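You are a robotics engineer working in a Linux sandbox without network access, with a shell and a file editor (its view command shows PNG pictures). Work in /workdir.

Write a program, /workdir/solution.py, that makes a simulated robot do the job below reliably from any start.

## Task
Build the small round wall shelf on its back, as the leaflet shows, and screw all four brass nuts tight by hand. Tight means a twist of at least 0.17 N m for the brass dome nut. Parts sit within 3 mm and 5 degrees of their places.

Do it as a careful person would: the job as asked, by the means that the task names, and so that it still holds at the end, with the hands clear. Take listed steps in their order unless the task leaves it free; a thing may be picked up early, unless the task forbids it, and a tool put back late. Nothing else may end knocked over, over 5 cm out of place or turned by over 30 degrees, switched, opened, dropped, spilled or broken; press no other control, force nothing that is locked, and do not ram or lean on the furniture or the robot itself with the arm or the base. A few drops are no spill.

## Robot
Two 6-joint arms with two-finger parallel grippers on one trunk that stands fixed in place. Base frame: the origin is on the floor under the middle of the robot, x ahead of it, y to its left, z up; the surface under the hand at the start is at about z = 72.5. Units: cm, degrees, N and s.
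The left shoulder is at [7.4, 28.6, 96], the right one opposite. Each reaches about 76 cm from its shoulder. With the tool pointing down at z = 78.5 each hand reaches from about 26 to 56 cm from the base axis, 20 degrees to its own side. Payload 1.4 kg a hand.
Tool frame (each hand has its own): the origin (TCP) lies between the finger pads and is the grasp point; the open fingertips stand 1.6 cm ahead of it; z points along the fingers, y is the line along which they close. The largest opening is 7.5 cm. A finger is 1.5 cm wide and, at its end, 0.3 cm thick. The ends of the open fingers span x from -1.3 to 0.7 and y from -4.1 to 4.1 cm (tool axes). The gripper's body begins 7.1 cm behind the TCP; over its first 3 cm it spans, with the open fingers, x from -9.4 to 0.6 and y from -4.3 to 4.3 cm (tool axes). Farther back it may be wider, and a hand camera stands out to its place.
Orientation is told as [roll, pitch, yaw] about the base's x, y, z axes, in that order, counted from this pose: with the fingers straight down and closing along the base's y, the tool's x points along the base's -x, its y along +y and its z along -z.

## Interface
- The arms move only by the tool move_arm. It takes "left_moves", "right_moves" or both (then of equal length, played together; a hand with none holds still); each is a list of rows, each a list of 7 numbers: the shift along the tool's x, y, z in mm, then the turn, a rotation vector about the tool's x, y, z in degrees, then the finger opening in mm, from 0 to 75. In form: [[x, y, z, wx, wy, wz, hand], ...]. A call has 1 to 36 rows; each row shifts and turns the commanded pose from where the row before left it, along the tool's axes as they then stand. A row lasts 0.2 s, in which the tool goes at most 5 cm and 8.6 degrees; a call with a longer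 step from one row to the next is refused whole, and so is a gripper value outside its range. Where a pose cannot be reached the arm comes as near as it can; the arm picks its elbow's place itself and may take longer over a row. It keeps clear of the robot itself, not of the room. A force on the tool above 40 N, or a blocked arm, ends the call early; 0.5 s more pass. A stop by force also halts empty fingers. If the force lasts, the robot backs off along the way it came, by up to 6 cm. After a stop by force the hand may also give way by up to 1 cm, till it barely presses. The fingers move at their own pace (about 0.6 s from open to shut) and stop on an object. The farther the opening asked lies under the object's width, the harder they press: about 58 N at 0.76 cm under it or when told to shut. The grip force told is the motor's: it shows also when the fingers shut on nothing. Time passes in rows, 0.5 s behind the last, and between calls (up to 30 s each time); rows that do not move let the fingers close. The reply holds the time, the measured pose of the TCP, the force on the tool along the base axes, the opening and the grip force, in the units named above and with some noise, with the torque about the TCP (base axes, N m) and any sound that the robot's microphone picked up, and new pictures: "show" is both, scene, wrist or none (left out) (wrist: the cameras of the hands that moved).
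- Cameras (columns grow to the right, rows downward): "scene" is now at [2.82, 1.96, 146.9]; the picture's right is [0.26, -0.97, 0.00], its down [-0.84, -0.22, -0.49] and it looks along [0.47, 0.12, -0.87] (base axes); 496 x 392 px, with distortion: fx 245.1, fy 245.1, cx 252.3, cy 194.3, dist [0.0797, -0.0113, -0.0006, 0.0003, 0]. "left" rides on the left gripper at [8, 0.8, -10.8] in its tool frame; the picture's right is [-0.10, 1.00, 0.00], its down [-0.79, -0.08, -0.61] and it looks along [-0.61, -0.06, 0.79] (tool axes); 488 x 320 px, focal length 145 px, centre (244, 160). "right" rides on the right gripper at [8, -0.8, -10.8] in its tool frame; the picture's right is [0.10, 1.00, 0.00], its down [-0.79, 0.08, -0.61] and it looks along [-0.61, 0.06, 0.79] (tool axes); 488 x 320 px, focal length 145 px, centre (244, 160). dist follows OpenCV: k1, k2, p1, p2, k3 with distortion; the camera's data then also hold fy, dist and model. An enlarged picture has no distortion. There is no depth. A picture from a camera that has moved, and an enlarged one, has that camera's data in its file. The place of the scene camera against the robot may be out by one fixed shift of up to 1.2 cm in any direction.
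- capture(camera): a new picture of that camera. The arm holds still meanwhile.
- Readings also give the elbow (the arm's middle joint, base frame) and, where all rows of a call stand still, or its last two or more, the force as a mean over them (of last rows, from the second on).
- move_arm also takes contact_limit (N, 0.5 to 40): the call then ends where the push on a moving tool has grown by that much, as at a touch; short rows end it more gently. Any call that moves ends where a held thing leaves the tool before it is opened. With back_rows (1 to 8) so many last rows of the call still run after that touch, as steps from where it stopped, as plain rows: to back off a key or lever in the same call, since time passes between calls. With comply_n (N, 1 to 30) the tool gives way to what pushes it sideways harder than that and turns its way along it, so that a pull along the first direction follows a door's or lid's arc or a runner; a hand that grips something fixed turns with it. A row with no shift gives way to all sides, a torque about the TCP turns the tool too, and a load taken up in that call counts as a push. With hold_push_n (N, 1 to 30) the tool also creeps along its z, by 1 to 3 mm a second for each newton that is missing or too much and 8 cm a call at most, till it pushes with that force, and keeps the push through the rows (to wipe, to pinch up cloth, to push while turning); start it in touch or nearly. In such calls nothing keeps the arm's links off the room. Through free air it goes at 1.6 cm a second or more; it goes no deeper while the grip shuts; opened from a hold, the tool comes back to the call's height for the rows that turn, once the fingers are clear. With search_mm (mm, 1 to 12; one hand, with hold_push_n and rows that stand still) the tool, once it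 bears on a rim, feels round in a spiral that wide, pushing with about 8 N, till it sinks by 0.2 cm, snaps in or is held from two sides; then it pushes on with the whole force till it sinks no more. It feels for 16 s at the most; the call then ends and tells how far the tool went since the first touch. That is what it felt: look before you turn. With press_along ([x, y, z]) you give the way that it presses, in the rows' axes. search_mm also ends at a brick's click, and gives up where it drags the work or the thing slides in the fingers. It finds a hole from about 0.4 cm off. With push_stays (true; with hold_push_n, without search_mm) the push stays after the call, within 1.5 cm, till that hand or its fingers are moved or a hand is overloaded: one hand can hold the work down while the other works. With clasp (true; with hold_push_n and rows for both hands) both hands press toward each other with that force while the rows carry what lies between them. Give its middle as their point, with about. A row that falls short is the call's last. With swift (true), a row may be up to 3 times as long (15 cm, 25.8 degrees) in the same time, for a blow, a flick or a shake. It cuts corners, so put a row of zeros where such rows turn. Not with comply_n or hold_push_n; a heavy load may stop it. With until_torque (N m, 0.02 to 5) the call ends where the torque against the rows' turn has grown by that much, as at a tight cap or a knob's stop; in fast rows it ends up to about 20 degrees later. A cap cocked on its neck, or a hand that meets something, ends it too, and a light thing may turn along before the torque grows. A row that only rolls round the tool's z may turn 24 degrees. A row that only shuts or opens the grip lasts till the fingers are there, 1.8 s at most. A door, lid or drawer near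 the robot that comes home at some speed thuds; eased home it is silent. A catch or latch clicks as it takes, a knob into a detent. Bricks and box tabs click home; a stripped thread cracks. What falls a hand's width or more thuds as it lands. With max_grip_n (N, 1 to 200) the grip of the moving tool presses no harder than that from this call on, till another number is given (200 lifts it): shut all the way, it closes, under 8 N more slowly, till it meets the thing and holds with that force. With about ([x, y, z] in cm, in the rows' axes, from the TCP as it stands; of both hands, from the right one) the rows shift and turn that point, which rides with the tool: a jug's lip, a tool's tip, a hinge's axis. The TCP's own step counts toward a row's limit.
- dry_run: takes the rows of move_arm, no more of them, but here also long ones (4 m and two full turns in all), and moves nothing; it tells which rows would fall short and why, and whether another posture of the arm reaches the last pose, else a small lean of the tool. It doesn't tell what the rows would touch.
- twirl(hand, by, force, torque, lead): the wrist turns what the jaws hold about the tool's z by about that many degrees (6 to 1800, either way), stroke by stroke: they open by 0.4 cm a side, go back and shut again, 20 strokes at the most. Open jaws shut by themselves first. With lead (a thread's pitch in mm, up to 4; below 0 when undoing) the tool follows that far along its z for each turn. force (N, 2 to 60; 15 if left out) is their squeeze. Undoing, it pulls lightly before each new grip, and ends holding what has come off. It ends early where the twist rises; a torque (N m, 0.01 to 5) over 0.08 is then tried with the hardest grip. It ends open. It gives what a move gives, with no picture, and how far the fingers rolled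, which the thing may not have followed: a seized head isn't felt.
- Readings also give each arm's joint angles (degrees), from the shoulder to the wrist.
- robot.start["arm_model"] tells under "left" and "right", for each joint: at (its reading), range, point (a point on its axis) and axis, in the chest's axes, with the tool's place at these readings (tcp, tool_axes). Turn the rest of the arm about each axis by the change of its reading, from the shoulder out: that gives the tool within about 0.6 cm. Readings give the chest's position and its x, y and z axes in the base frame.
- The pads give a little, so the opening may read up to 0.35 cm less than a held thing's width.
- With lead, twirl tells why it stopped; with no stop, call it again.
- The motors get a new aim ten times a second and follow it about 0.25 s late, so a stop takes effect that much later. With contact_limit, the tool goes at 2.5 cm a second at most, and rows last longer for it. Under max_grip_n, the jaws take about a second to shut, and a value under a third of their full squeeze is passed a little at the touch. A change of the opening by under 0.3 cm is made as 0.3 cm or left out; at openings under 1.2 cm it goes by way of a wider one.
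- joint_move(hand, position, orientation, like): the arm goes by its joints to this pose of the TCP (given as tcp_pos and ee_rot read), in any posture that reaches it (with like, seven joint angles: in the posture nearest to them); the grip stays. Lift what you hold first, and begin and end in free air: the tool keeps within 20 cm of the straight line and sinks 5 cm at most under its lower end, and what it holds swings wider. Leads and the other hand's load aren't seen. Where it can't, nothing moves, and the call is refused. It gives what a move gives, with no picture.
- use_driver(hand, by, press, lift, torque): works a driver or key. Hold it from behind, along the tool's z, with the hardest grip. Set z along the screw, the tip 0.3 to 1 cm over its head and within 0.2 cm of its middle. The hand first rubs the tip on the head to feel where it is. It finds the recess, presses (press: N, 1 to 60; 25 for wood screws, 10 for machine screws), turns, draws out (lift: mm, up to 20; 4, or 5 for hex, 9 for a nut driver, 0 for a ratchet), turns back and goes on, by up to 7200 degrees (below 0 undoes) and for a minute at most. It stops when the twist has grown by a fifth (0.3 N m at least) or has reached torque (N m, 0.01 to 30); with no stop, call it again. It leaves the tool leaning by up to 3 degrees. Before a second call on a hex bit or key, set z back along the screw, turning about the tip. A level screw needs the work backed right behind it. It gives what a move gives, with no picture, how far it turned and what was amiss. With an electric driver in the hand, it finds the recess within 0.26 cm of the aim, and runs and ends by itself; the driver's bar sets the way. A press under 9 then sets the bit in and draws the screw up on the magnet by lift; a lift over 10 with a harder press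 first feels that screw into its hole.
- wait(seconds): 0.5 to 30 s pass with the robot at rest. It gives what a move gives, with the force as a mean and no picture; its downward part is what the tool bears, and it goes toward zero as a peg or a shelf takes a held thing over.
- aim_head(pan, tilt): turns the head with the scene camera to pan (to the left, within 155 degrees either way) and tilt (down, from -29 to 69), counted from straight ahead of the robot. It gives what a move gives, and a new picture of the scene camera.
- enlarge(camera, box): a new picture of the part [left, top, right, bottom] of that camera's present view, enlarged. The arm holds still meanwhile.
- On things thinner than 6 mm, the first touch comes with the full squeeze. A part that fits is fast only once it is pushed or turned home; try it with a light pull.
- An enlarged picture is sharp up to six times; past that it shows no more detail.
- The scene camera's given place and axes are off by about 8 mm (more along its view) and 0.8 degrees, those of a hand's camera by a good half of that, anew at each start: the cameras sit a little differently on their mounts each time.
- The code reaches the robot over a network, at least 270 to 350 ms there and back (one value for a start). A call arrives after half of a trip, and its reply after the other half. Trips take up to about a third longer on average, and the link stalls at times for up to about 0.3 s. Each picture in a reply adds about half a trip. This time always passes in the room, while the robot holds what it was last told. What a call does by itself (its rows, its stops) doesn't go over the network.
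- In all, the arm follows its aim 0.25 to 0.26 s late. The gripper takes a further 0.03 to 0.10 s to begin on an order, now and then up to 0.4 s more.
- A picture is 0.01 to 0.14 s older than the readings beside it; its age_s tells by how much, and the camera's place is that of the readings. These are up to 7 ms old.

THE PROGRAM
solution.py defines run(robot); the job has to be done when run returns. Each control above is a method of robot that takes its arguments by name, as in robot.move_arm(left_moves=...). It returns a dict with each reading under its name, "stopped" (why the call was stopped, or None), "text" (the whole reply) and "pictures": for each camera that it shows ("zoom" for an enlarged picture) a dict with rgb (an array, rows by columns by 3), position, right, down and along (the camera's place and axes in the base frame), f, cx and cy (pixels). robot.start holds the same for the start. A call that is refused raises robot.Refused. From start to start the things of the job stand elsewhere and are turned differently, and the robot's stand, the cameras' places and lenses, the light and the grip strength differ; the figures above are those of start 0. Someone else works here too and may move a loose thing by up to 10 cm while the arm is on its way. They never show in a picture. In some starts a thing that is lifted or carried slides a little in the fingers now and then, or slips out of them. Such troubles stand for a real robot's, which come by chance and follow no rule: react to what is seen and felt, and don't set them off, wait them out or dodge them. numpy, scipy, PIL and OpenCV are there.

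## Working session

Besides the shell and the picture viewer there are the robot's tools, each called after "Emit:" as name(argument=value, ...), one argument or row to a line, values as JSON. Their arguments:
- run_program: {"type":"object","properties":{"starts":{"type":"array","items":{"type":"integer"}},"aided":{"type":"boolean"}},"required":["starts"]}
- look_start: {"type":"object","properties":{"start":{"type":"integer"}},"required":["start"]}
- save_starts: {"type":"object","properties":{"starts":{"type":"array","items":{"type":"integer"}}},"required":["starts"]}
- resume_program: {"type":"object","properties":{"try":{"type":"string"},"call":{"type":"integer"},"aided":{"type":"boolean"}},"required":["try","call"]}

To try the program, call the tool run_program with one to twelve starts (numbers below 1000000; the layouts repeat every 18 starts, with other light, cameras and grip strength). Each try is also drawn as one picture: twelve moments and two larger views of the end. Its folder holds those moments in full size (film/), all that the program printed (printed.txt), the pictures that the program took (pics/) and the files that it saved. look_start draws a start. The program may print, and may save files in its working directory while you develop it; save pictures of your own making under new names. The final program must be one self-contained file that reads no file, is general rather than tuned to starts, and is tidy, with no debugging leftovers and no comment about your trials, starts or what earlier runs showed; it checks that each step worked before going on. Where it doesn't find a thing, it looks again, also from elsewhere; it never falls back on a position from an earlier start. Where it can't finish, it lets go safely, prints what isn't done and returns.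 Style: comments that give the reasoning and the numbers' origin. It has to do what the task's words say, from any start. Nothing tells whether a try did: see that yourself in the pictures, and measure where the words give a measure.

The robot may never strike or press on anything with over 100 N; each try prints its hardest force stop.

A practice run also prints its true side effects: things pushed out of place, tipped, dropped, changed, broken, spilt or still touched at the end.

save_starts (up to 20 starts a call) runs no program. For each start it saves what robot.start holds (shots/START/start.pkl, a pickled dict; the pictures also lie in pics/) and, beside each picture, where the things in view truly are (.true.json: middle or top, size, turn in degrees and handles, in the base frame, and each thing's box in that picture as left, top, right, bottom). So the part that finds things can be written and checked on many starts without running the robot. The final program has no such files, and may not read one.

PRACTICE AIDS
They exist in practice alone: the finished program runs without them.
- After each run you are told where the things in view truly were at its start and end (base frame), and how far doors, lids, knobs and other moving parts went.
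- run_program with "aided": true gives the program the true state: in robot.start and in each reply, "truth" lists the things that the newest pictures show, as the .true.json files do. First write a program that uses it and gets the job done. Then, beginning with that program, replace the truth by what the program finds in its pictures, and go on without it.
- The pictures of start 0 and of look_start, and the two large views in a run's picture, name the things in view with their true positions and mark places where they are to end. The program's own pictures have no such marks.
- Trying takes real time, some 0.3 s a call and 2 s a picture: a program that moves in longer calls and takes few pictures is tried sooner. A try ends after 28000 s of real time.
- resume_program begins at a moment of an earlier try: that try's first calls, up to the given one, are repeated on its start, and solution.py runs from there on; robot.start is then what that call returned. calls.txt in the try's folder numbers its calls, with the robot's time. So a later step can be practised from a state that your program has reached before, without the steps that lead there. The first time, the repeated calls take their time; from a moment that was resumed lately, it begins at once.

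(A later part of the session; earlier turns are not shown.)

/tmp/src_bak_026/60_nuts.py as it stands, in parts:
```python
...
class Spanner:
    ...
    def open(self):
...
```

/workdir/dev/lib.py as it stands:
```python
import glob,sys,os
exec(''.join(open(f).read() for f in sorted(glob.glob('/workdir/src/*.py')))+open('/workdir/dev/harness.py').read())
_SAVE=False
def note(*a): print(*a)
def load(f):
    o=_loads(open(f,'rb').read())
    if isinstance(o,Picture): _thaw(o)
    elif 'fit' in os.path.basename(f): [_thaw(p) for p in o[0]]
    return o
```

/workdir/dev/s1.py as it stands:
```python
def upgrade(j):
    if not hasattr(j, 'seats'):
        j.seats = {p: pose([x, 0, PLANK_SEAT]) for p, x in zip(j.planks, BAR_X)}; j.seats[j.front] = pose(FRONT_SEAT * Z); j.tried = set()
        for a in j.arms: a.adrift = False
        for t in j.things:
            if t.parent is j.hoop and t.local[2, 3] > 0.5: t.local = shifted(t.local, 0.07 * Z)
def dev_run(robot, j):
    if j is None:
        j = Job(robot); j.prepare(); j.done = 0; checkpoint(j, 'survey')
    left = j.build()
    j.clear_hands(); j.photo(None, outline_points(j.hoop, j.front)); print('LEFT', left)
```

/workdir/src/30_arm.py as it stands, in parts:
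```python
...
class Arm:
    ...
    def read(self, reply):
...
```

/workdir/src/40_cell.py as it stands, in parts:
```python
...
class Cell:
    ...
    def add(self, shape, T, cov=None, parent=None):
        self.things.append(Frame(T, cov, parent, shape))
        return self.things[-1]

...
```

```bash
cd /workdir && cat src/50_job.py
```

```text
# ---------------------------------------------------------------- putting parts on the rods

# How closely a part is lined up (three shifts, three turns), and the pushes (N) that it gets in turn to
# enter. The holes leave 0.08 cm all round; those of the front hoop are snug and take 2 to 3 N each.
FITS = {"plank": ((0.04, 0.04, 0.22, 0.8, 0.8, 0.2), (0, 2)),
        "spacer": ((0.035, 0.035, 0.22, 2, 2, 8), (0, 2)),
        "hoop": ((0.04, 0.04, 0.22, 0.6, 0.6, 0.2), (4, 8)),
        "nut": ((0.035, 0.035, 0.22, 1.5, 1.5, 8), (2, 3.5))}
SEATED = 0.15       # twice the scatter of a height taken from pictures
ENTERED = 0.13      # a nut goes 0.25 cm over a rod's tip before it is turned; on top of it, it reads 0
ASTRAY = 0.4        # a hole further than this from its rod's middle is beside the rod
COCKED = 0.9        # one hole so much deeper than another is 2.5 degrees; at 4.5 a plank wedges


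class Fitter(Picker):
    """Threads held parts on to the rods."""

    def pictures_of(self, arm, part, wide=True):
        """Pictures of a part on the hoop from the hand and from the head; of a small one, close-ups."""
        points = outline_points(part, self.hoop)
        if not isinstance(part, SmallPart):
            return [self.photo(arm, points, 1), self.photo(None, points, 1)]
        pictures = [self.photo(arm, [part.centre - Z], 4.5), self.photo(None, [part.centre], 1)]
        return pictures + [self.photo(arm, points, 1)] if wide else pictures

    def watch(self, arm, part, coarse=True):
        """Finds where a part at the hand is against the hoop."""
        part.cov = part.cov + spread([0.03, 0.01, 0.03], [0.1, 0.2, 0.1])
        self.hoop.cov = self.hoop.cov + sliding(0.02, 0.05)
        if not self.look(arm, self.pictures_of(arm, part, coarse), [part, self.hoop], coarse):
            if coarse:
                raise Trouble("the part or the back hoop is not where it was")
            self.watch(arm, part)

    def gauge_front(self, arm):
        """Finds how the front hoop lies on the rods.

        Under a push it rolls in the fingers, and its upper edges are easily taken for its
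        lower ones. So fits are begun from several depths and tilts, till one is beyond doubt.
        """
        front, holder, random = self.front, self.front.parent, np.random.default_rng(0)
        front.attach(self.hoop, spread([0.1, 0.1, 0.3], [1.5, 1.5, 0.3]))
        self.hoop.cov = self.hoop.cov + sliding(0.05, 0.2)
        pictures, free, found = self.pictures_of(arm, front), [arm.tool, front, self.hoop], []
        before = [(frame.local, frame.cov) for frame in free]
        while len(found) < 8 and all(share < 0.88 for share, _ in found):
            if found:
                front.local = twisted(front.local, np.sqrt(np.diag(front.cov)) * random.standard_normal(6))
            found.append((fit(pictures, self.things, free, self.things)[front][0], front.local))
            for frame, (local, cov) in zip(free, before):
                frame.local, frame.cov = local, cov
        front.local, front.cov = max(found, key=lambda item: item[0])[1], spread(0.05, 0.25)
        seen = self.look(arm, pictures, [front, self.hoop])
        front.attach(holder, spread(0.04, 0.2))
        note('GAUGE', np.array([share for share, _ in found]), self.depths(front))  #D
        if not seen:
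            raise Trouble("the two hoops are not where they were")

    def entry(self, part, seat, depth=0.0):
        """The hand's pose that has the held part over its seat, its underside so far below the rods' tips."""
        return self.hoop.T @ shifted(seat, (ROD_TIP - depth - seat[2, 3]) * Z) @ inverse(part.local)

    @staticmethod
    def depths(part):
        """How far each of a part's holes has come down over its rod's tip."""
        return BOARD_Z + ROD_TIP - apply(part.T, part.shape.holes)[:, 2]

    def on_rods(self, part, seat):
        """Whether a part has its holes over the rods that lead to this seat."""
        holes, rods = (apply(T, part.shape.holes)[:, None, :2] for T in (part.T, self.hoop.T @ seat))
        return np.linalg.norm(holes - rods[:, 0], axis=2).min(1).max() < ASTRAY and self.depths(part).mean() > ENTERED

    def is_seated(self, part, seat):
        return self.on_rods(part, seat) and self.depths(part).min() > ROD_TIP - seat[2, 3] - SEATED

    def bring_over(self, arm, seat):
        def above(lift):
            q = arm.solve(self.entry(part, seat, -0.6))
            if q is None:
                raise Trouble("a rod is out of reach")
            return q - lift * SHOULDER

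        part = arm.held
        self.travel(arm, above(2))
        part.cov = part.cov + spread([0.1, 0.05, 0.1], [0.5, 0.7, 0.5])
        self.watch(arm, part)
        # A rock of every joint both ways finds the middles of their dead bands under this load.
        for goal in (above(1.2) + 1.5 * np.array([1, -1, -1, -1, 1, 1]), above(1.2)):
            arm.follow(arm.ramp(arm.q, goal))

    def line_up(self, arm, seat, tolerance, depth):
        """Sets the part a little above a depth on the rods, so that the shoulder alone will take it past."""
        def settle(tries):
            return arm.settle(self.entry(arm.held, seat, depth), tolerance, arm.held.local[:3, 3], 0.4, tries)

        looks, tries = (2, 3) if depth else (5, 7)      # on the rods there is less to choose
        for _ in range(looks):
            settle(tries)
            self.watch(arm, arm.held, False)
            if settle(0) < 1.4:
                break
        note('pre', arm.miss(self.entry(arm.held, seat, depth), arm.held.local[:3, 3], 0.4)[0] / [1, 1, 1, DEG, DEG, DEG], 'bias', arm.bias)  #D

    def lower(self, arm, seat, depth, enough, pushes, straight):
        """Lowers the part toward a depth, pushing harder each time; returns whether it got far `enough`, and level.

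        A rod is thicker below its thread, and parts catch on that step. Once the rods hold a part
        from the sides, it is wiggled as it is pushed.
        """
        part = arm.held
        for push in pushes:
            if straight:
                path = arm.line(self.entry(part, seat, depth), 0.7)
                self.hoop.cov = self.hoop.cov + sliding(0.05, 0.2)
            else:
                step = (self.depths(part).mean() - depth) / arm.jacobian(arm.q, part.T[:3, 3])[2, 1] * SHOULDER
                path = [arm.q + step * k / 4 for k in range(1, 5)]
            arm.follow(path, free=False, push=push, wiggle=push > 0 and self.depths(part).max() > 0.45)
            if part is self.front:
                self.gauge_front(arm)
            else:
                self.watch(arm, part, straight)
            depths = self.depths(part)
            note('SLIDE' if straight else 'DIP', 'to %.1f push %.0f' % (depth, push), depths, 'rel', twist_between(self.entry(part, seat) @ part.local, part.T)[[0, 1, 3, 4, 5]] / [1, 1, DEG, DEG, DEG], 'lack', path[-1] - arm.q)  #D
            if np.ptp(depths) > COCKED or (depths.mean() > ENTERED and not self.on_rods(part, seat)):
                return False
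            if depths.min() > enough:
                return True
        return False

    def dip(self, arm, seat, kind, depth, attempt):
        """Lines the part up just above a depth and lowers it past that.

        A leaning hand's tip creeps forward as it touches, so it aims a little short. Pictures may
        be out by more than the holes' play, so each attempt aims at the next point of a spiral.
        """
        tolerance, pushes = FITS[kind]
        aim = 0.03 * unit(arm.tool.T[:3, 0] * [1, 1, 0])
        aim = aim + turn(Z * 2.4 * max(attempt - 1, 0)) @ aim * 1.5 * np.sqrt(attempt)
        self.line_up(arm, shifted(seat, aim @ self.hoop.T[:3, :3]), tolerance, depth)
        self.lower(arm, seat, depth + 0.8, depth + 0.28, pushes, straight=False)

    def back_off(self, arm, seat, depth):
        """Lifts the part to just above a depth, straight up if it is beside its rod."""
        note('SNAG', depth)  #D
        if not self.on_rods(arm.held, seat):
            arm.lift(self.depths(arm.held).max() + 0.5, 0.4)
        else:
            arm.follow(arm.line(self.entry(arm.held, seat, depth - 0.45), 0.4), free=False)
        self.watch(arm, arm.held)

    def start_on_rods(self, arm, seat, kind):
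        """Gets the held part's holes over the rods' tips."""
        for attempt in range(10):
            self.dip(arm, seat, kind, 0, attempt)
            if self.on_rods(arm.held, seat):
                return
            self.back_off(arm, seat, 0)
        raise Trouble("it does not go over the rods' tips")

    def slide_down(self, arm, seat, kind):
        """Slides the part down to a seat. Where it hangs up, it is lifted a little and lined up anew."""
        part, way = arm.held, ROD_TIP - seat[2, 3]
        for attempt in range(8):
            reached, moving = self.depths(part).min(), True
            while moving and ENTERED < reached < way - SEATED:
                # Short steps till it is well on: up to there, a hole that hangs up lets the part cock.
                depth = min(reached + (0.9 if reached < 2 else 4), way + 0.35)
                moving = self.lower(arm, seat, depth, min(reached + 0.25, way - SEATED), (0, 2, 4), straight=True)
                reached = self.depths(part).min()
            if reached > way - 0.6 and self.on_rods(part, seat):
                return      # its own weight does the rest
            if reached > 0.45 and self.on_rods(part, seat):
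                self.back_off(arm, seat, reached)
                self.dip(arm, seat, kind, reached, attempt)
            else:
                self.back_off(arm, seat, 0)
                self.start_on_rods(arm, seat, kind)
        self.back_off(arm, seat, 0)
        raise Trouble("it does not slide down")

    def put_on_hoop(self, arm, seat, kind, opening, short=0.0):
        """Threads the held part on, lets go so far `short` of its seat, and checks that it lies there."""
        part = arm.held
        self.bring_over(arm, seat)
        self.start_on_rods(arm, seat, kind)
        self.slide_down(arm, shifted(seat, short * Z), kind)
        arm.let_go(opening)
        part.parent, part.local = self.hoop, seat
        for _ in range(3):
            part.cov = spread([0.04, 0.04, 0.4], 0.3)
            self.watch(arm, part)
            note('LEFT', twist_between(seat, part.local) / [1, 1, 1, DEG, DEG, DEG])  #D
            if part.local[2, 3] < seat[2, 3] + 2 * SEATED:
                return self.note_seated(part, seat)
            arm.set_opening(0)      # a nip shakes it down
            arm.set_opening(opening)
        part.attach(None, part.cov)
        raise Trouble("it does not sit on its seat")

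    def note_seated(self, part, seat):
        part.parent, part.local = self.hoop, seat
        if part not in self.things:
            self.things.append(part)

    def shows_at(self, kind, rod, heights):
        """A small part that the head sees on a rod at about one of these heights, or None."""
        parts = [SmallPart(kind, pose(rod_foot(rod) + z * Z), spread([0.06, 0.06, 0.15], 0.5)) for z in heights]
        picture, found = self.photo(None, [apply(self.hoop.T, parts[0].centre)], 1), []
        for part in parts:
            part.parent = self.hoop
            found.append((fit([picture], [part], [part], self.things)[part][0], part))
        share, part = max(found, key=lambda item: item[0])
        note('SHOWS', kind, rod, '%.2f' % share, part.local[:3, 3])  #D
        return part if share > 0.7 else None

    # ---- the planks and the front hoop

    def choose_grip(self, arm, part, seat, options, opening):
        """The cheapest of some hand poses, in a big part's frame, that serve both where it lies and at its seat.

        Also returns how far short of the seat to let go: a hand that leans far would meet a rod.
        """
        def surcharge(option):
            grip, short = option
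            poses = [shifted(self.hoop.T @ seat @ grip, lift * Z) for lift in (short, ROD_TIP + 0.6 - seat[2, 3])]
            if (any(clearance(apply(T, rest), others) < 0.6 for T in (part.T @ grip, *poses))
                    or clearance(apply(grip, rest), part.shape.solids) < 0.7
                    or clearance(apply(part.T @ grip, tips), others + self.board.solids()) < 0.1):
                return np.inf
            return arm.strain([part.T @ grip]) + arm.strain(poses)

        others = self.near_obstacles(part)
        tips, rest = np.split(gripper_points(opening, arm.camera.local), [TIP_POINTS])
        options = [(cost + 12 * short, (grip, short)) for cost, grip in options for short in (0, 0.8, 1.6)]
        cost, option = cheapest(options, surcharge)
        if option is None:
            raise Trouble("no grip on it is in reach")
        note('grip %.0f' % cost, option[1], option[0][:3, 3], option[0][:3, 2], arm.solve(part.T @ option[0]))  #D
        return option

    def take(self, arm, part, seat, options, opening, width, weight, middle):
        """Picks up a big part, looking again on the way down; returns how far short of its seat to let go."""
        def see(doubt):
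            part.cov, points = doubt, outline_points(part)
            if not self.look(arm, [self.photo(arm, points, 4), self.photo(None, points, 2)], [part]):
                raise Trouble("it is not where it was")

        arm.opening = opening
        for height in (9.0, 4.5):
            grip, short = self.choose_grip(arm, part, seat, options, opening - 1)
            self.travel(arm, arm.solve(shifted(part.T @ grip, height * Z)))
            see(sliding(0.05, 0.1))
        arm.settle(shifted(part.T @ grip, height * Z), (0.4, 0.4, 0.6, 2, 2, 2))
        arm.follow(arm.line(part.T @ grip))
        see(sliding(0.05, 0.1))
        arm.settle(part.T @ grip, (0.15, 0.2, 0.25, 0.7, 0.7, 0.7))
        if not arm.grip(part, width, weight, middle):
            raise Trouble("the fingers missed it")
        see(part.cov)
        arm.lift(4, 0.8)
        see(spread([0.1, 0.03, 0.1], [0.3, 1.5, 0.3]))
        note('grip is', twist_between(inverse(grip), part.local) / [1, 1, 1, DEG, DEG, DEG])  #D
        return short

    def fit_plank(self, bar):
        plank = self.planks[bar]
        arm, seat = self.nearest_arm(plank.T[:3, 3]), self.seats[plank]
        if self.is_seated(plank, shifted(seat, SEATED * Z)):
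            return self.note_seated(plank, seat)
        # A plank is the same either way round: its own y is taken to point away from the arm.
        if (plank.T[:3, 3] - arm.pivots[0]) @ plank.T[:3, 1] < 0:
            plank.local = plank.local @ upright(np.zeros(3), 180)
        options = []        # as upright, as deep and as near the middle as reach allows
        for lean in range(10, 76, 5):
            # The gripper's body has to stay above the plank's edge.
            depth = min(2.2, 7.1 * np.cos(lean * DEG) - 0.6 * np.sin(lean * DEG) - 1.4)
            options += [(lean + 3 * offset - 8 * depth, pose([0, -offset, PLANK_HIGH - depth], hand_axes(90, lean)))
                        for offset in (0, 2, 4, 6, 8)]
        short = self.take(arm, plank, seat, options, 4.5, PLANK_THICK, PLANK_WEIGHT[bar], PLANK_HIGH / 2 * Z)
        self.put_on_hoop(arm, seat, "plank", 4.5, short)

    def fit_front_hoop(self):
        seat = self.seats[self.front]
        if not self.on_rods(self.front, seat):
            self.start_front_hoop(seat)
        self.front.attach(self.hoop, spread(0.04, 0.2))
        for _ in range(12):
            if self.is_seated(self.front, seat):
                return self.note_seated(self.front, seat)
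            self.press_front_hoop(seat)
        raise Trouble("it does not go down")

    def start_front_hoop(self, seat):
        """Sets the front hoop on the rods and pushes it down as far as it will go level.

        Once it is on, it is never lifted: the whole shelf would come up with it.
        """
        arm, options = self.nearest_arm(self.front.T[:3, 3]), []
        # Across a bar, near its middle, with the fingertips reaching past it where there is room.
        for x, y, tip, yaw, lean in itertools.product(BAR_X, (0, -2.5, 2.5), (-0.45, 0.25), (-90, 90), range(-10, 36, 5)):
            R = hand_axes(yaw, lean)
            cost = abs(x) + 3 * abs(y) + 30 * tip + abs(lean - 15) / 2
            options.append((cost, pose([x, y, tip] - R @ tip_corner(lean), R)))
        self.take(arm, self.front, seat, options, 4.5, 2 * BAR_HALF, HOOP_WEIGHT, np.zeros(3))
        self.bring_over(arm, seat)
        self.start_on_rods(arm, seat, "hoop")
        for push in (5, 8, 11, 14, 17):
            depths = self.depths(self.front)
            if self.is_seated(self.front, seat) or np.ptp(depths) > COCKED:
                break
            self.lower(arm, seat, depths.mean() + 0.3, np.inf, [push], straight=True)
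        arm.let_go(4.0)
        self.gauge_front(arm)
        arm.lift(2.5)

    def press_front_hoop(self, seat):
        """Presses with shut fingertips on the bar, toward the hole that stands highest."""
        depths, way = self.depths(self.front), ROD_TIP - seat[2, 3]
        hole = depths.argmin()
        (bar, side), lag = RODS[hole], depths[hole ^ 1] - depths[hole]      # against the bar's other hole
        spot = np.array([BAR_X[bar], side * (ROD_Y[bar] - 3.2) * min(lag / 0.25, 1), HOOP_THICK])
        ways = [(cost, arm, hand_axes(yaw, lean)) for arm in self.arms
                for lean, (cost, yaw, _) in self.stances(arm, SmallPart("spacer", self.front.T @ pose(spot))).items()]
        if not ways:
            raise Trouble("a corner of it is out of reach")
        _, arm, R = min(ways, key=lambda way: way[0])
        note('PRESS', arm.side, spot, R[:, 2])  #D

        def above(gap):
            return pose(apply(self.front.T, spot) + gap * Z - R @ [0.55, 0, FINGERTIP], R)

        arm.opening = 0
        self.travel(arm, arm.solve(above(2.5)))
        self.gauge_front(arm)
        arm.follow(arm.line(above(0.7), 0.8))
        arm.settle(above(0.7), (0.15, 0.15, 0.35, 3, 3, 5), FINGERTIP * Z)
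        for push in (3, 6, 9, 12, 16, 20, 25):
            arm.follow(arm.line(above(-0.3), 0.4), free=False, push=push)
            self.gauge_front(arm)
            note('PRESSED %d' % push, self.depths(self.front), 'tip', twist_between(above(0), arm.tool.T)[:3])  #D
            # Half a centimetre ahead of the others is as far as it goes without cocking.
            if (self.depths(self.front)[hole] > min(way - SEATED / 2, depths[hole] + 0.35)
                    or np.linalg.norm(twist_between(above(0), arm.tool.T)[:2]) > BAR_HALF):
                break
        arm.lift(2.5)

    # ---- spacers and nuts

    def stances(self, arm, part):
        """For each lean that serves for a small part on its rod: a cost, the best yaw and the range of yaws round it."""
        def strain(yaw, lean):
            poses = [small_grip(part, part.centre + lift * Z, yaw, lean) for lift in (0, self.depths(part)[0] + 1)]
            clear = arm.may_reach(poses[0]) and all(
                clearance(apply(T, points), obstacles) > 0.7 and clearance(apply(T, points), [PLATE]) > 2 for T in poses)
            return arm.strain(poses) if clear else np.inf

        points = gripper_points(2 * part.radius + 2 * FINGER_PLAY, arm.camera.local)[TIP_POINTS:]
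        obstacles, swings, found = self.near_obstacles(None), np.arange(-90, 91, 15), {}
        yaws = arm.bearing(part.centre)[0] + swings
        for lean in range(0, max(LEANS) + 1, 5):
            strains = np.array([strain(yaw, lean) for yaw in yaws])
            costs = strains + abs(swings) / 4 + abs(lean - 20) / 2
            low = high = best = costs.argmin()
            while low > 0 and strains[low - 1] < strains[best] + 20:
                low -= 1
            while high < len(yaws) - 1 and strains[high + 1] < strains[best] + 20:
                high += 1
            # A nut takes six turns, so short strokes are dear.
            strokes = 2200 / max(yaws[high] - yaws[low], 1) if part.kind == "nut" else 0
            found[lean] = costs[best] + strokes, yaws[best], (yaws[high], yaws[low])
        least = min(cost for cost, *_ in found.values())
        return {lean: stance for lean, stance in found.items() if stance[0] < least + 15}

    def stances_at_rod(self, kind, rod, height):
        """The arm for a rod and its stances there. The arm that is far from the parts may need them passed over."""
        part = SmallPart(kind, self.hoop.T @ pose(rod_foot(rod) + height * Z))
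        handy = self.nearest_arm(apply(self.board.T, PARTS_END * Y))
        stances = {arm: self.stances(arm, part) for arm in self.arms}
        options = [(cost + 12 * (arm is not handy), arm) for arm in self.arms for cost, *_ in stances[arm].values()]
        if not options:
            raise Trouble("its rod is out of reach")
        _, arm = min(options, key=lambda option: option[0])
        note('stances', arm.side, rod, {k: (round(c), round(y), round(r[0] - r[1])) for k, (c, y, r) in stances[arm].items()})  #D
        return arm, stances[arm]

    def fetch_for(self, arm, kind, stances):
        """Picks up a part at a lean that serves at its rod; returns that lean."""
        least = min(cost for cost, *_ in stances.values())
        return self.fetch(arm, kind, {lean: stance[0] - least for lean, stance in stances.items()}).lean

    def round_seat(self, arm, rod, height, yaw, lean):
        """The seat of the round part in this hand, turned to suit the hand's yaw."""
        turned = hand_axes(yaw, lean) @ arm.held.local[:3, :3]
        return upright(rod_foot(rod) + height * Z, heading(turned) - heading(self.hoop.T))

    def fit_spacer(self, rod):
        # An attempt that was broken off may have left one there.
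        spacer = self.shows_at("spacer", rod, [SPACER_SEAT]) if rod in self.tried else None
        if spacer is not None:
            return self.note_seated(spacer, pose(rod_foot(rod) + SPACER_SEAT * Z))
        arm, stances = self.stances_at_rod("spacer", rod, SPACER_SEAT)
        lean = self.fetch_for(arm, "spacer", stances)
        self.tried.add(rod)
        seat = self.round_seat(arm, rod, SPACER_SEAT, stances[lean][1], lean)
        self.put_on_hoop(arm, seat, "spacer", 2 * (SPACER_RADIUS + FINGER_PLAY))
```

```bash
cd /workdir && cat src/70_run.py; cat dev/mock.py; cat dev/t_st.py
```

```text
# ---------------------------------------------------------------- the job

ATTEMPTS = 6    # for each step; after a failed one the hands are cleared and everything is looked for again


class Job(Fitter):

    def __init__(self, robot):
        super().__init__(robot)
        self.tried = set()      # the rods to which a spacer has been carried
        self.spanners = {}      # for the rods to which a nut has been carried

    def prepare(self):
        """Parks the arms, finds the parts, and finds the errors of the cameras and the arms."""
        for arm in self.arms:
            arm.follow(arm.ramp(arm.q, PARKED, 4.0))
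            arm.jump(PARKED)
            if not any(self.calibrate_camera(arm) for _ in range(3)):
                raise Trouble(f"the {arm.side} camera does not show its fingers")
        for pan in HEAD_PANS:
            try:
                self.survey(pan)
                break
            except Trouble:
                if pan == HEAD_PANS[-1]:
                    raise
        for arm in self.arms:
            self.calibrate_arm(arm)

    def fit_nut(self, rod):
        # An attempt that was broken off may have left one there.
        spanner = self.spanners.get(rod)
        if spanner is not None:
            self.things = [thing for thing in self.things if thing is not spanner.nut]
            if self.shows_at("nut", rod, [spanner.height, NUT_SEAT]) is not None:
                spanner.come_back()
                return spanner.screw_down()
        arm, stances = self.stances_at_rod("nut", rod, NUT_SEAT)
        lean = self.fetch_for(arm, "nut", stances)
        spanner = self.spanners[rod] = Spanner(self, arm, arm.held, rod, lean, stances[lean][2])
        seat = self.round_seat(arm, rod, THREAD_START, spanner.first, lean)
        self.bring_over(arm, seat)
        self.start_on_rods(arm, seat, "nut")
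        arm.held = arm.load = None      # the rod bears it now
        spanner.screw_down()

    def check_nut(self, rod):
        """Tries a nut again: tightening the others may have let the stack under it settle."""
        self.spanners[rod].come_back()
        if not self.spanners[rod].tighten():
            self.spanners[rod].screw_down()

    def steps(self):
        """The leaflet's steps. Far rods come first, as the hand leans over the near ones."""
        names = {rod: f"{('far', 'near')[rod[0]]} {'left' if rod[1] > 0 else 'right'}" for rod in RODS}
        rods = sorted(RODS, key=lambda rod: rod[1])
        return [("the long plank", self.fit_plank, 0), ("the short plank", self.fit_plank, 1),
                *((f"the {names[rod]} spacer", self.fit_spacer, rod) for rod in rods),
                ("the front hoop", self.fit_front_hoop),
                *((f"the {names[rod]} nut", self.fit_nut, rod) for rod in rods),
                *((f"the check of the {names[rod]} nut", self.check_nut, rod) for rod in rods[-2::-1])]

    def clear_hands(self):
        """Empties the hands and parks them."""
        for arm in self.arms:
            if arm.held is not None:
                self.put_back(arm)
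            if arm.opening == 0:
                arm.let_go(max(4.0, arm.width + 1.5))
            self.park(arm)

    def put_back(self, arm):
        """Sets a held part down where it was taken from; a big one that is on the rods stays there."""
        part = arm.held
        if part in self.seats and self.on_rods(part, self.seats[part]):
            return arm.let_go(4.0)
        try:
            self.travel(arm, arm.solve(shifted(arm.taken_from @ inverse(part.local), 4.5 * Z)))
            self.look(arm, [self.photo(arm, outline_points(part), 4)], [part])
            home = arm.taken_from @ inverse(part.local)
            arm.settle(shifted(home, 4 * Z), (0.2, 0.2, 0.5, 1, 1, 1), part.local[:3, 3])
            arm.follow(arm.line(home, 0.7), free=False)
        except Dropped:
            pass
        arm.let_go(max(4.0, arm.width + 1.5))

    def attempt(self, name, action, *arguments):
        """Does a step, beginning anew where it goes wrong; returns whether it was done."""
        for attempt in range(ATTEMPTS):
            try:
                if attempt:
                    self.clear_hands()
                    self.find_again()
                action(*arguments)
                return True
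            except (Trouble, self.robot.Refused) as trouble:
                print(f"{name}: {trouble}")
                note('TROUBLE', name, repr(trouble))  #D
        return False

    def build(self):
        """Does the steps in their order; returns the names of those left undone."""
        steps = self.steps()
        steps = steps[self.done:getattr(self, 'stop', 99)]  #D
        while steps and self.attempt(*steps[0]):
            self.done += 1; checkpoint(self, steps[0][0])  #D
            steps.pop(0)
        return [name for name, *_ in steps]
"""mock.py RUNDIR : the whole job with ideal joints and no pictures"""
exec(open('/workdir/dev/lib.py').read())
import json,time,faulthandler; faulthandler.dump_traceback_later(int(os.environ.get("TO",400)),exit=True)
d='/workdir/runs/'+sys.argv[1]; lay=int(d.split('start')[1])%18
j,_=load(sorted(glob.glob(d+'/ck*.pkl'))[0])
exec(open('/workdir/dev/s1.py').read()); upgrade(j)
V=sys.argv[2].split(',') if len(sys.argv)>2 else ['direct','relay','TROUBLE','stances','PRESS ','grip ']
def note(*a):
    if any((str(a[0])+' ').startswith(v) for v in V): print('  ',*a)
def checkpoint(j,n): print(n,'%.0fs'%(time.time()-T0))
T0=time.time()
class R:
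    class Refused(Exception): pass
j.robot=R()
parts={}
for f in glob.glob('/workdir/shots/%d/pics/*.true.json'%lay):
    for x in json.load(open(f))['things']:
        k='nut' if 'nut' in x['name'] else 'spacer' if 'spacer' in x['name'] else None
        if k:
            Rm=turn(Z*x['yaw']*DEG)@turn(Y*x['tilt']*DEG); p=SmallPart(k,pose(np.array(x['centre'])-(0.85 if k=='nut' else .5)*Rm[:,2],Rm),spread(.1,1)); parts[tuple(x['centre'])]=p
j.loose=list(parts.values())
for k in ('nut','spacer'):
    n=0
    while sum(p.kind==k for p in j.loose)<4: j.loose.append(SmallPart(k,pose(apply(j.board.T,[-6+4*n,-42-3*(k=='nut'),0])),spread(.1,1))); n+=1
S={'w':1.0,'min':99}
def play(a,commands,**o):
    for c in commands:
        if a.camera_room(c)<7 and not o.get('free')==False: S['min']=min(S['min'],a.camera_room(c))
    a.command=commands[-1]; a.q=commands[-1]-a.load_torque(a.q)/STIFFNESS-a.bias
    a.width=a.opening if a.opening>0 else (a.held_width if a.held is not None else S['w']); a.moment=np.zeros(3); a.update_tool()
    sp=S.get('sp')
    if sp and a.opening==0 and sp.turned>2100:
        a.moment[2]=0.5
        if 'until_torque' in o: a.adrift=True; return False
    return True
Arm.play=play
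def jump(a,q): a.q=a.command=q; a.adrift=False; a.bias=np.zeros(6); a.update_tool()
Arm.jump=jump
_g=Arm.grip
def grip(a,part,width,*r): S['w']=width; return _g(a,part,width,*r)
Arm.grip=grip
_s=Spanner.shut
def shut(s): S['sp']=s; S['w']=2.3; _s(s)
Spanner.shut=shut
Cell.photo=lambda *a,**k:None
Cell.look=lambda *a,**k:True
Cell.note_loose=lambda *a,**k:None
Cell.find_again=lambda s:None
Cell.identify=lambda s,p,g:(setattr(g,'cov',spread(.1,1)),g)[1]
N={'n':0}
def gauge(s,arm):
    if arm.held is None:
        N['n']+=1
        s.front.parent=None; s.front.local=s.hoop.T@twisted(s.seats[s.front],np.array([0,0,.5,.02,.01,0])*max(0,1-N['n']/6))
Fitter.gauge_front=gauge
j.done=0
print('LEFT',j.build(),'least camera room',S['min']); j.clear_hands()
exec(open('/workdir/dev/lib.py').read())
import time
j,_=load('runs/026_start32/ck0463.pkl')
H0,B0=j.hoop.local,j.board.local; j.loose=[]
for c in eval(sys.argv[1]):
    d=np.r_[c,0]-np.r_[H0[:2,3],0]
    j.hoop.local,j.board.local=shifted(H0,d),shifted(B0,d)
    out=[]
    for rod in RODS:
        for arm in j.arms:
            if rod[1]<0 and arm is j.left and c[1]<9: continue
            st=j.stances(arm,SmallPart('nut',j.hoop.T@pose(rod_foot(rod)+NUT_SEAT*Z)))
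            if st:
                l=min(st,key=lambda k:st[k][0]); out.append('%s%s:%s c%d l%d r%d'%('FN'[rod[0]],'rl'[rod[1]>0],arm.side[0].upper(),st[l][0],l,st[l][2][0]-st[l][2][1]))
    print(c,' | '.join(out),flush=True)
```

```bash
cd /workdir && ls runs | tr '\n' ' '; echo; grep -H -E "identify|relay|direct" runs/*start16/notes.txt runs/*start34/notes.txt | cut -c1-200 | tail -40; cat shots/16/pics/*.true.json | python3 -c "
import sys,re,json
s=sys.stdin.read()
dec=json.JSONDecoder(); i=0
seen=set()
while i<len(s):
    while i<len(s) and s[i].isspace(): i+=1
    if i>=len(s): break
    o,i=dec.raw_decode(s,i)
    for x in o['things']:
        if ('nut' in x['name'] or 'spacer' in x['name']) and tuple(x['centre']) not in seen:
            seen.add(tuple(x['centre'])); print(x['name'],x['centre'],x.get('yaw'),x.get('tilt'))
"
```

```text
002_start0 003_start0 004_start0 005_start0 006_start0 007_start0 008_start0 009_start0 010_start0 011_start1 011_start11 011_start14 011_start4 012_start0 012_start14 012_start4 013_start0 013_start11 013_start14 013_start4 014_start0 015_start0 016_start0 016_start1 016_start11 016_start16 016_start6 017_start0 018_start0 019_start0 019_start11 019_start16 019_start2 019_start3 019_start6 020_start16 021_start16 022_start16 023_start16 024_start16 025_start16 026_start18 026_start19 026_start20 026_start21 026_start22 026_start23 026_start24 026_start27 026_start29 026_start32 026_start33 026_start34 
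runs/019_start16/notes.txt:[128 207s 261] identify spacer 0.97 tilt 0 [ 43.48 -20.21  73.91] [-0. -0.  1.]
runs/019_start16/notes.txt:[128 207s 261] direct right yaw 15 lean 20 cost 0
runs/019_start16/notes.txt:[161 258s 325] identify spacer 0.00 tilt 0 [ 35.8  -19.06  73.9 ] [0. 0. 1.]
runs/019_start16/notes.txt:[164 264s 331] identify spacer 0.99 tilt 0 [ 45.02 -16.65  73.91] [-0. -0.  1.]
runs/019_start16/notes.txt:[164 264s 331] direct right yaw 19 lean 15 cost 3
runs/019_start16/notes.txt:[203 331s 412] identify spacer 0.99 tilt 0 [ 21.93 -16.31  73.91] [ 0. -0.  1.]
runs/019_start16/notes.txt:[203 331s 413] direct left yaw -86 lean 20 cost 32
runs/019_start16/notes.txt:[242 394s 495] identify spacer 0.91 tilt 0 [ 39.06 -10.63  73.91] [ 0. -0.  1.]
runs/019_start16/notes.txt:[242 394s 495] direct left yaw -66 lean 20 cost 29
runs/023_start16/notes.txt:[320 522s 122] identify nut 0.94 tilt 0 [ 45.29 -24.2   74.02] [0. 0. 1.]
runs/023_start16/notes.txt:[320 522s 122] direct right yaw 8 lean 20 cost 0
runs/026_start34/notes.txt:[152 238s 289] identify spacer 0.99 tilt 0 [ 43.56 -20.4   73.9 ] [-0. -0.  1.]
runs/026_start34/notes.txt:[152 238s 289] direct right yaw 14 lean 20 cost 0
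runs/026_start34/notes.txt:[192 295s 363] identify spacer 0.99 tilt 0 [ 35.63 -19.44  73.9 ] [-0. -0.  1.]
runs/026_start34/notes.txt:[192 295s 363] direct right yaw 20 lean 20 cost 0
runs/026_start34/notes.txt:[338 491s 683] identify spacer 0.93 tilt 0 [ 45.13 -16.86  73.88] [-0.  0.  1.]
runs/026_start34/notes.txt:[338 491s 684] direct left yaw -35 lean 35 cost 17
runs/026_start34/notes.txt:[388 564s 765] identify spacer 0.96 tilt 0 [ 21.96 -16.82  73.91] [ 0. -0.  1.]
runs/026_start34/notes.txt:[388 564s 765] direct left yaw -86 lean 20 cost 31
white spacer [35.9, -19.2, 73.9] 83.0 0
white spacer [22.3, -16.6, 73.9] -66.0 0
white spacer [43.8, -20.2, 73.9] -87.0 0
brass dome nut [17.7, -20.3, 73.9] -25.0 38
brass dome nut [32.0, -25.5, 74.2] 90.0 0
brass dome nut [39.0, -25.5, 74.2] 90.0 0
brass dome nut [45.6, -24.2, 74.2] 126.0 0
```

```bash
cd /workdir && ls shots/16/pics; python3 - <<'E'
import json,glob
for f in glob.glob('/workdir/shots/16/pics/*.true.json'):
    for x in json.load(open(f))['things']:
        if 'nut' in x['name']: print(f[-22:],x)
E
ls runs/026_start34/film; sed -n 1,400p src/20_vision.py | grep -n "class SmallPart" 
```

```text
000_left.json
000_left.png
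000_left.true.json
000_right.json
000_right.png
000_right.true.json
000_scene.json
000_scene.png
000_scene.true.json
cs/000_scene.true.json {'name': 'brass dome nut', 'centre': [17.7, -20.3, 73.9], 'size': [2.5, 2.5, 1.7], 'yaw': -25.0, 'tilt': 38, 'foot_top_z': [72.2, 75.5]}
cs/000_scene.true.json {'name': 'brass dome nut', 'centre': [32.0, -25.5, 74.2], 'size': [2.5, 2.5, 1.7], 'yaw': 90.0, 'tilt': 0, 'foot_top_z': [73.4, 75.1], 'box': [363, 229, 373, 237]}
cs/000_scene.true.json {'name': 'brass dome nut', 'centre': [39.0, -25.5, 74.2], 'size': [2.5, 2.5, 1.7], 'yaw': 90.0, 'tilt': 0, 'foot_top_z': [73.4, 75.1], 'box': [369, 212, 378, 220]}
cs/000_scene.true.json {'name': 'brass dome nut', 'centre': [45.6, -24.2, 74.2], 'size': [2.5, 2.5, 1.7], 'yaw': 126.0, 'tilt': 0, 'foot_top_z': [73.4, 75.1], 'box': [370, 194, 379, 202]}
cs/000_right.true.json {'name': 'brass dome nut', 'centre': [17.7, -20.3, 73.9], 'size': [2.5, 2.5, 1.7], 'yaw': -25.0, 'tilt': 38, 'foot_top_z': [72.2, 75.5], 'box': [253, 10, 266, 29]}
cs/000_right.true.json {'name': 'brass dome nut', 'centre': [32.0, -25.5, 74.2], 'size': [2.5, 2.5, 1.7], 'yaw': 90.0, 'tilt': 0, 'foot_top_z': [73.4, 75.1], 'box': [229, 91, 239, 102]}
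cs/000_right.true.json {'name': 'brass dome nut', 'centre': [39.0, -25.5, 74.2], 'size': [2.5, 2.5, 1.7], 'yaw': 90.0, 'tilt': 0, 'foot_top_z': [73.4, 75.1], 'box': [230, 118, 239, 129]}
cs/000_right.true.json {'name': 'brass dome nut', 'centre': [45.6, -24.2, 74.2], 'size': [2.5, 2.5, 1.7], 'yaw': 126.0, 'tilt': 0, 'foot_top_z': [73.4, 75.1], 'box': [235, 140, 243, 149]}
ics/000_left.true.json {'name': 'brass dome nut', 'centre': [17.7, -20.3, 73.9], 'size': [2.5, 2.5, 1.7], 'yaw': -25.0, 'tilt': 38, 'foot_top_z': [72.2, 75.5], 'box': [103, 64, 120, 80]}
ics/000_left.true.json {'name': 'brass dome nut', 'centre': [32.0, -25.5, 74.2], 'size': [2.5, 2.5, 1.7], 'yaw': 90.0, 'tilt': 0, 'foot_top_z': [73.4, 75.1], 'box': [124, 132, 138, 143]}
ics/000_left.true.json {'name': 'brass dome nut', 'centre': [39.0, -25.5, 74.2], 'size': [2.5, 2.5, 1.7], 'yaw': 90.0, 'tilt': 0, 'foot_top_z': [73.4, 75.1], 'box': [140, 154, 152, 163]}
ics/000_left.true.json {'name': 'brass dome nut', 'centre': [45.6, -24.2, 74.2], 'size': [2.5, 2.5, 1.7], 'yaw': 126.0, 'tilt': 0, 'foot_top_z': [73.4, 75.1], 'box': [156, 170, 166, 179]}
00_0s.png
01_40s.png
02_78s.png
03_136s.png
04_193s.png
05_270s.png
06_375s.png
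07_516s.png
08_676s.png
09_834s.png
10_979s.png
11_1107s.png
30:class SmallPart(Frame):
```

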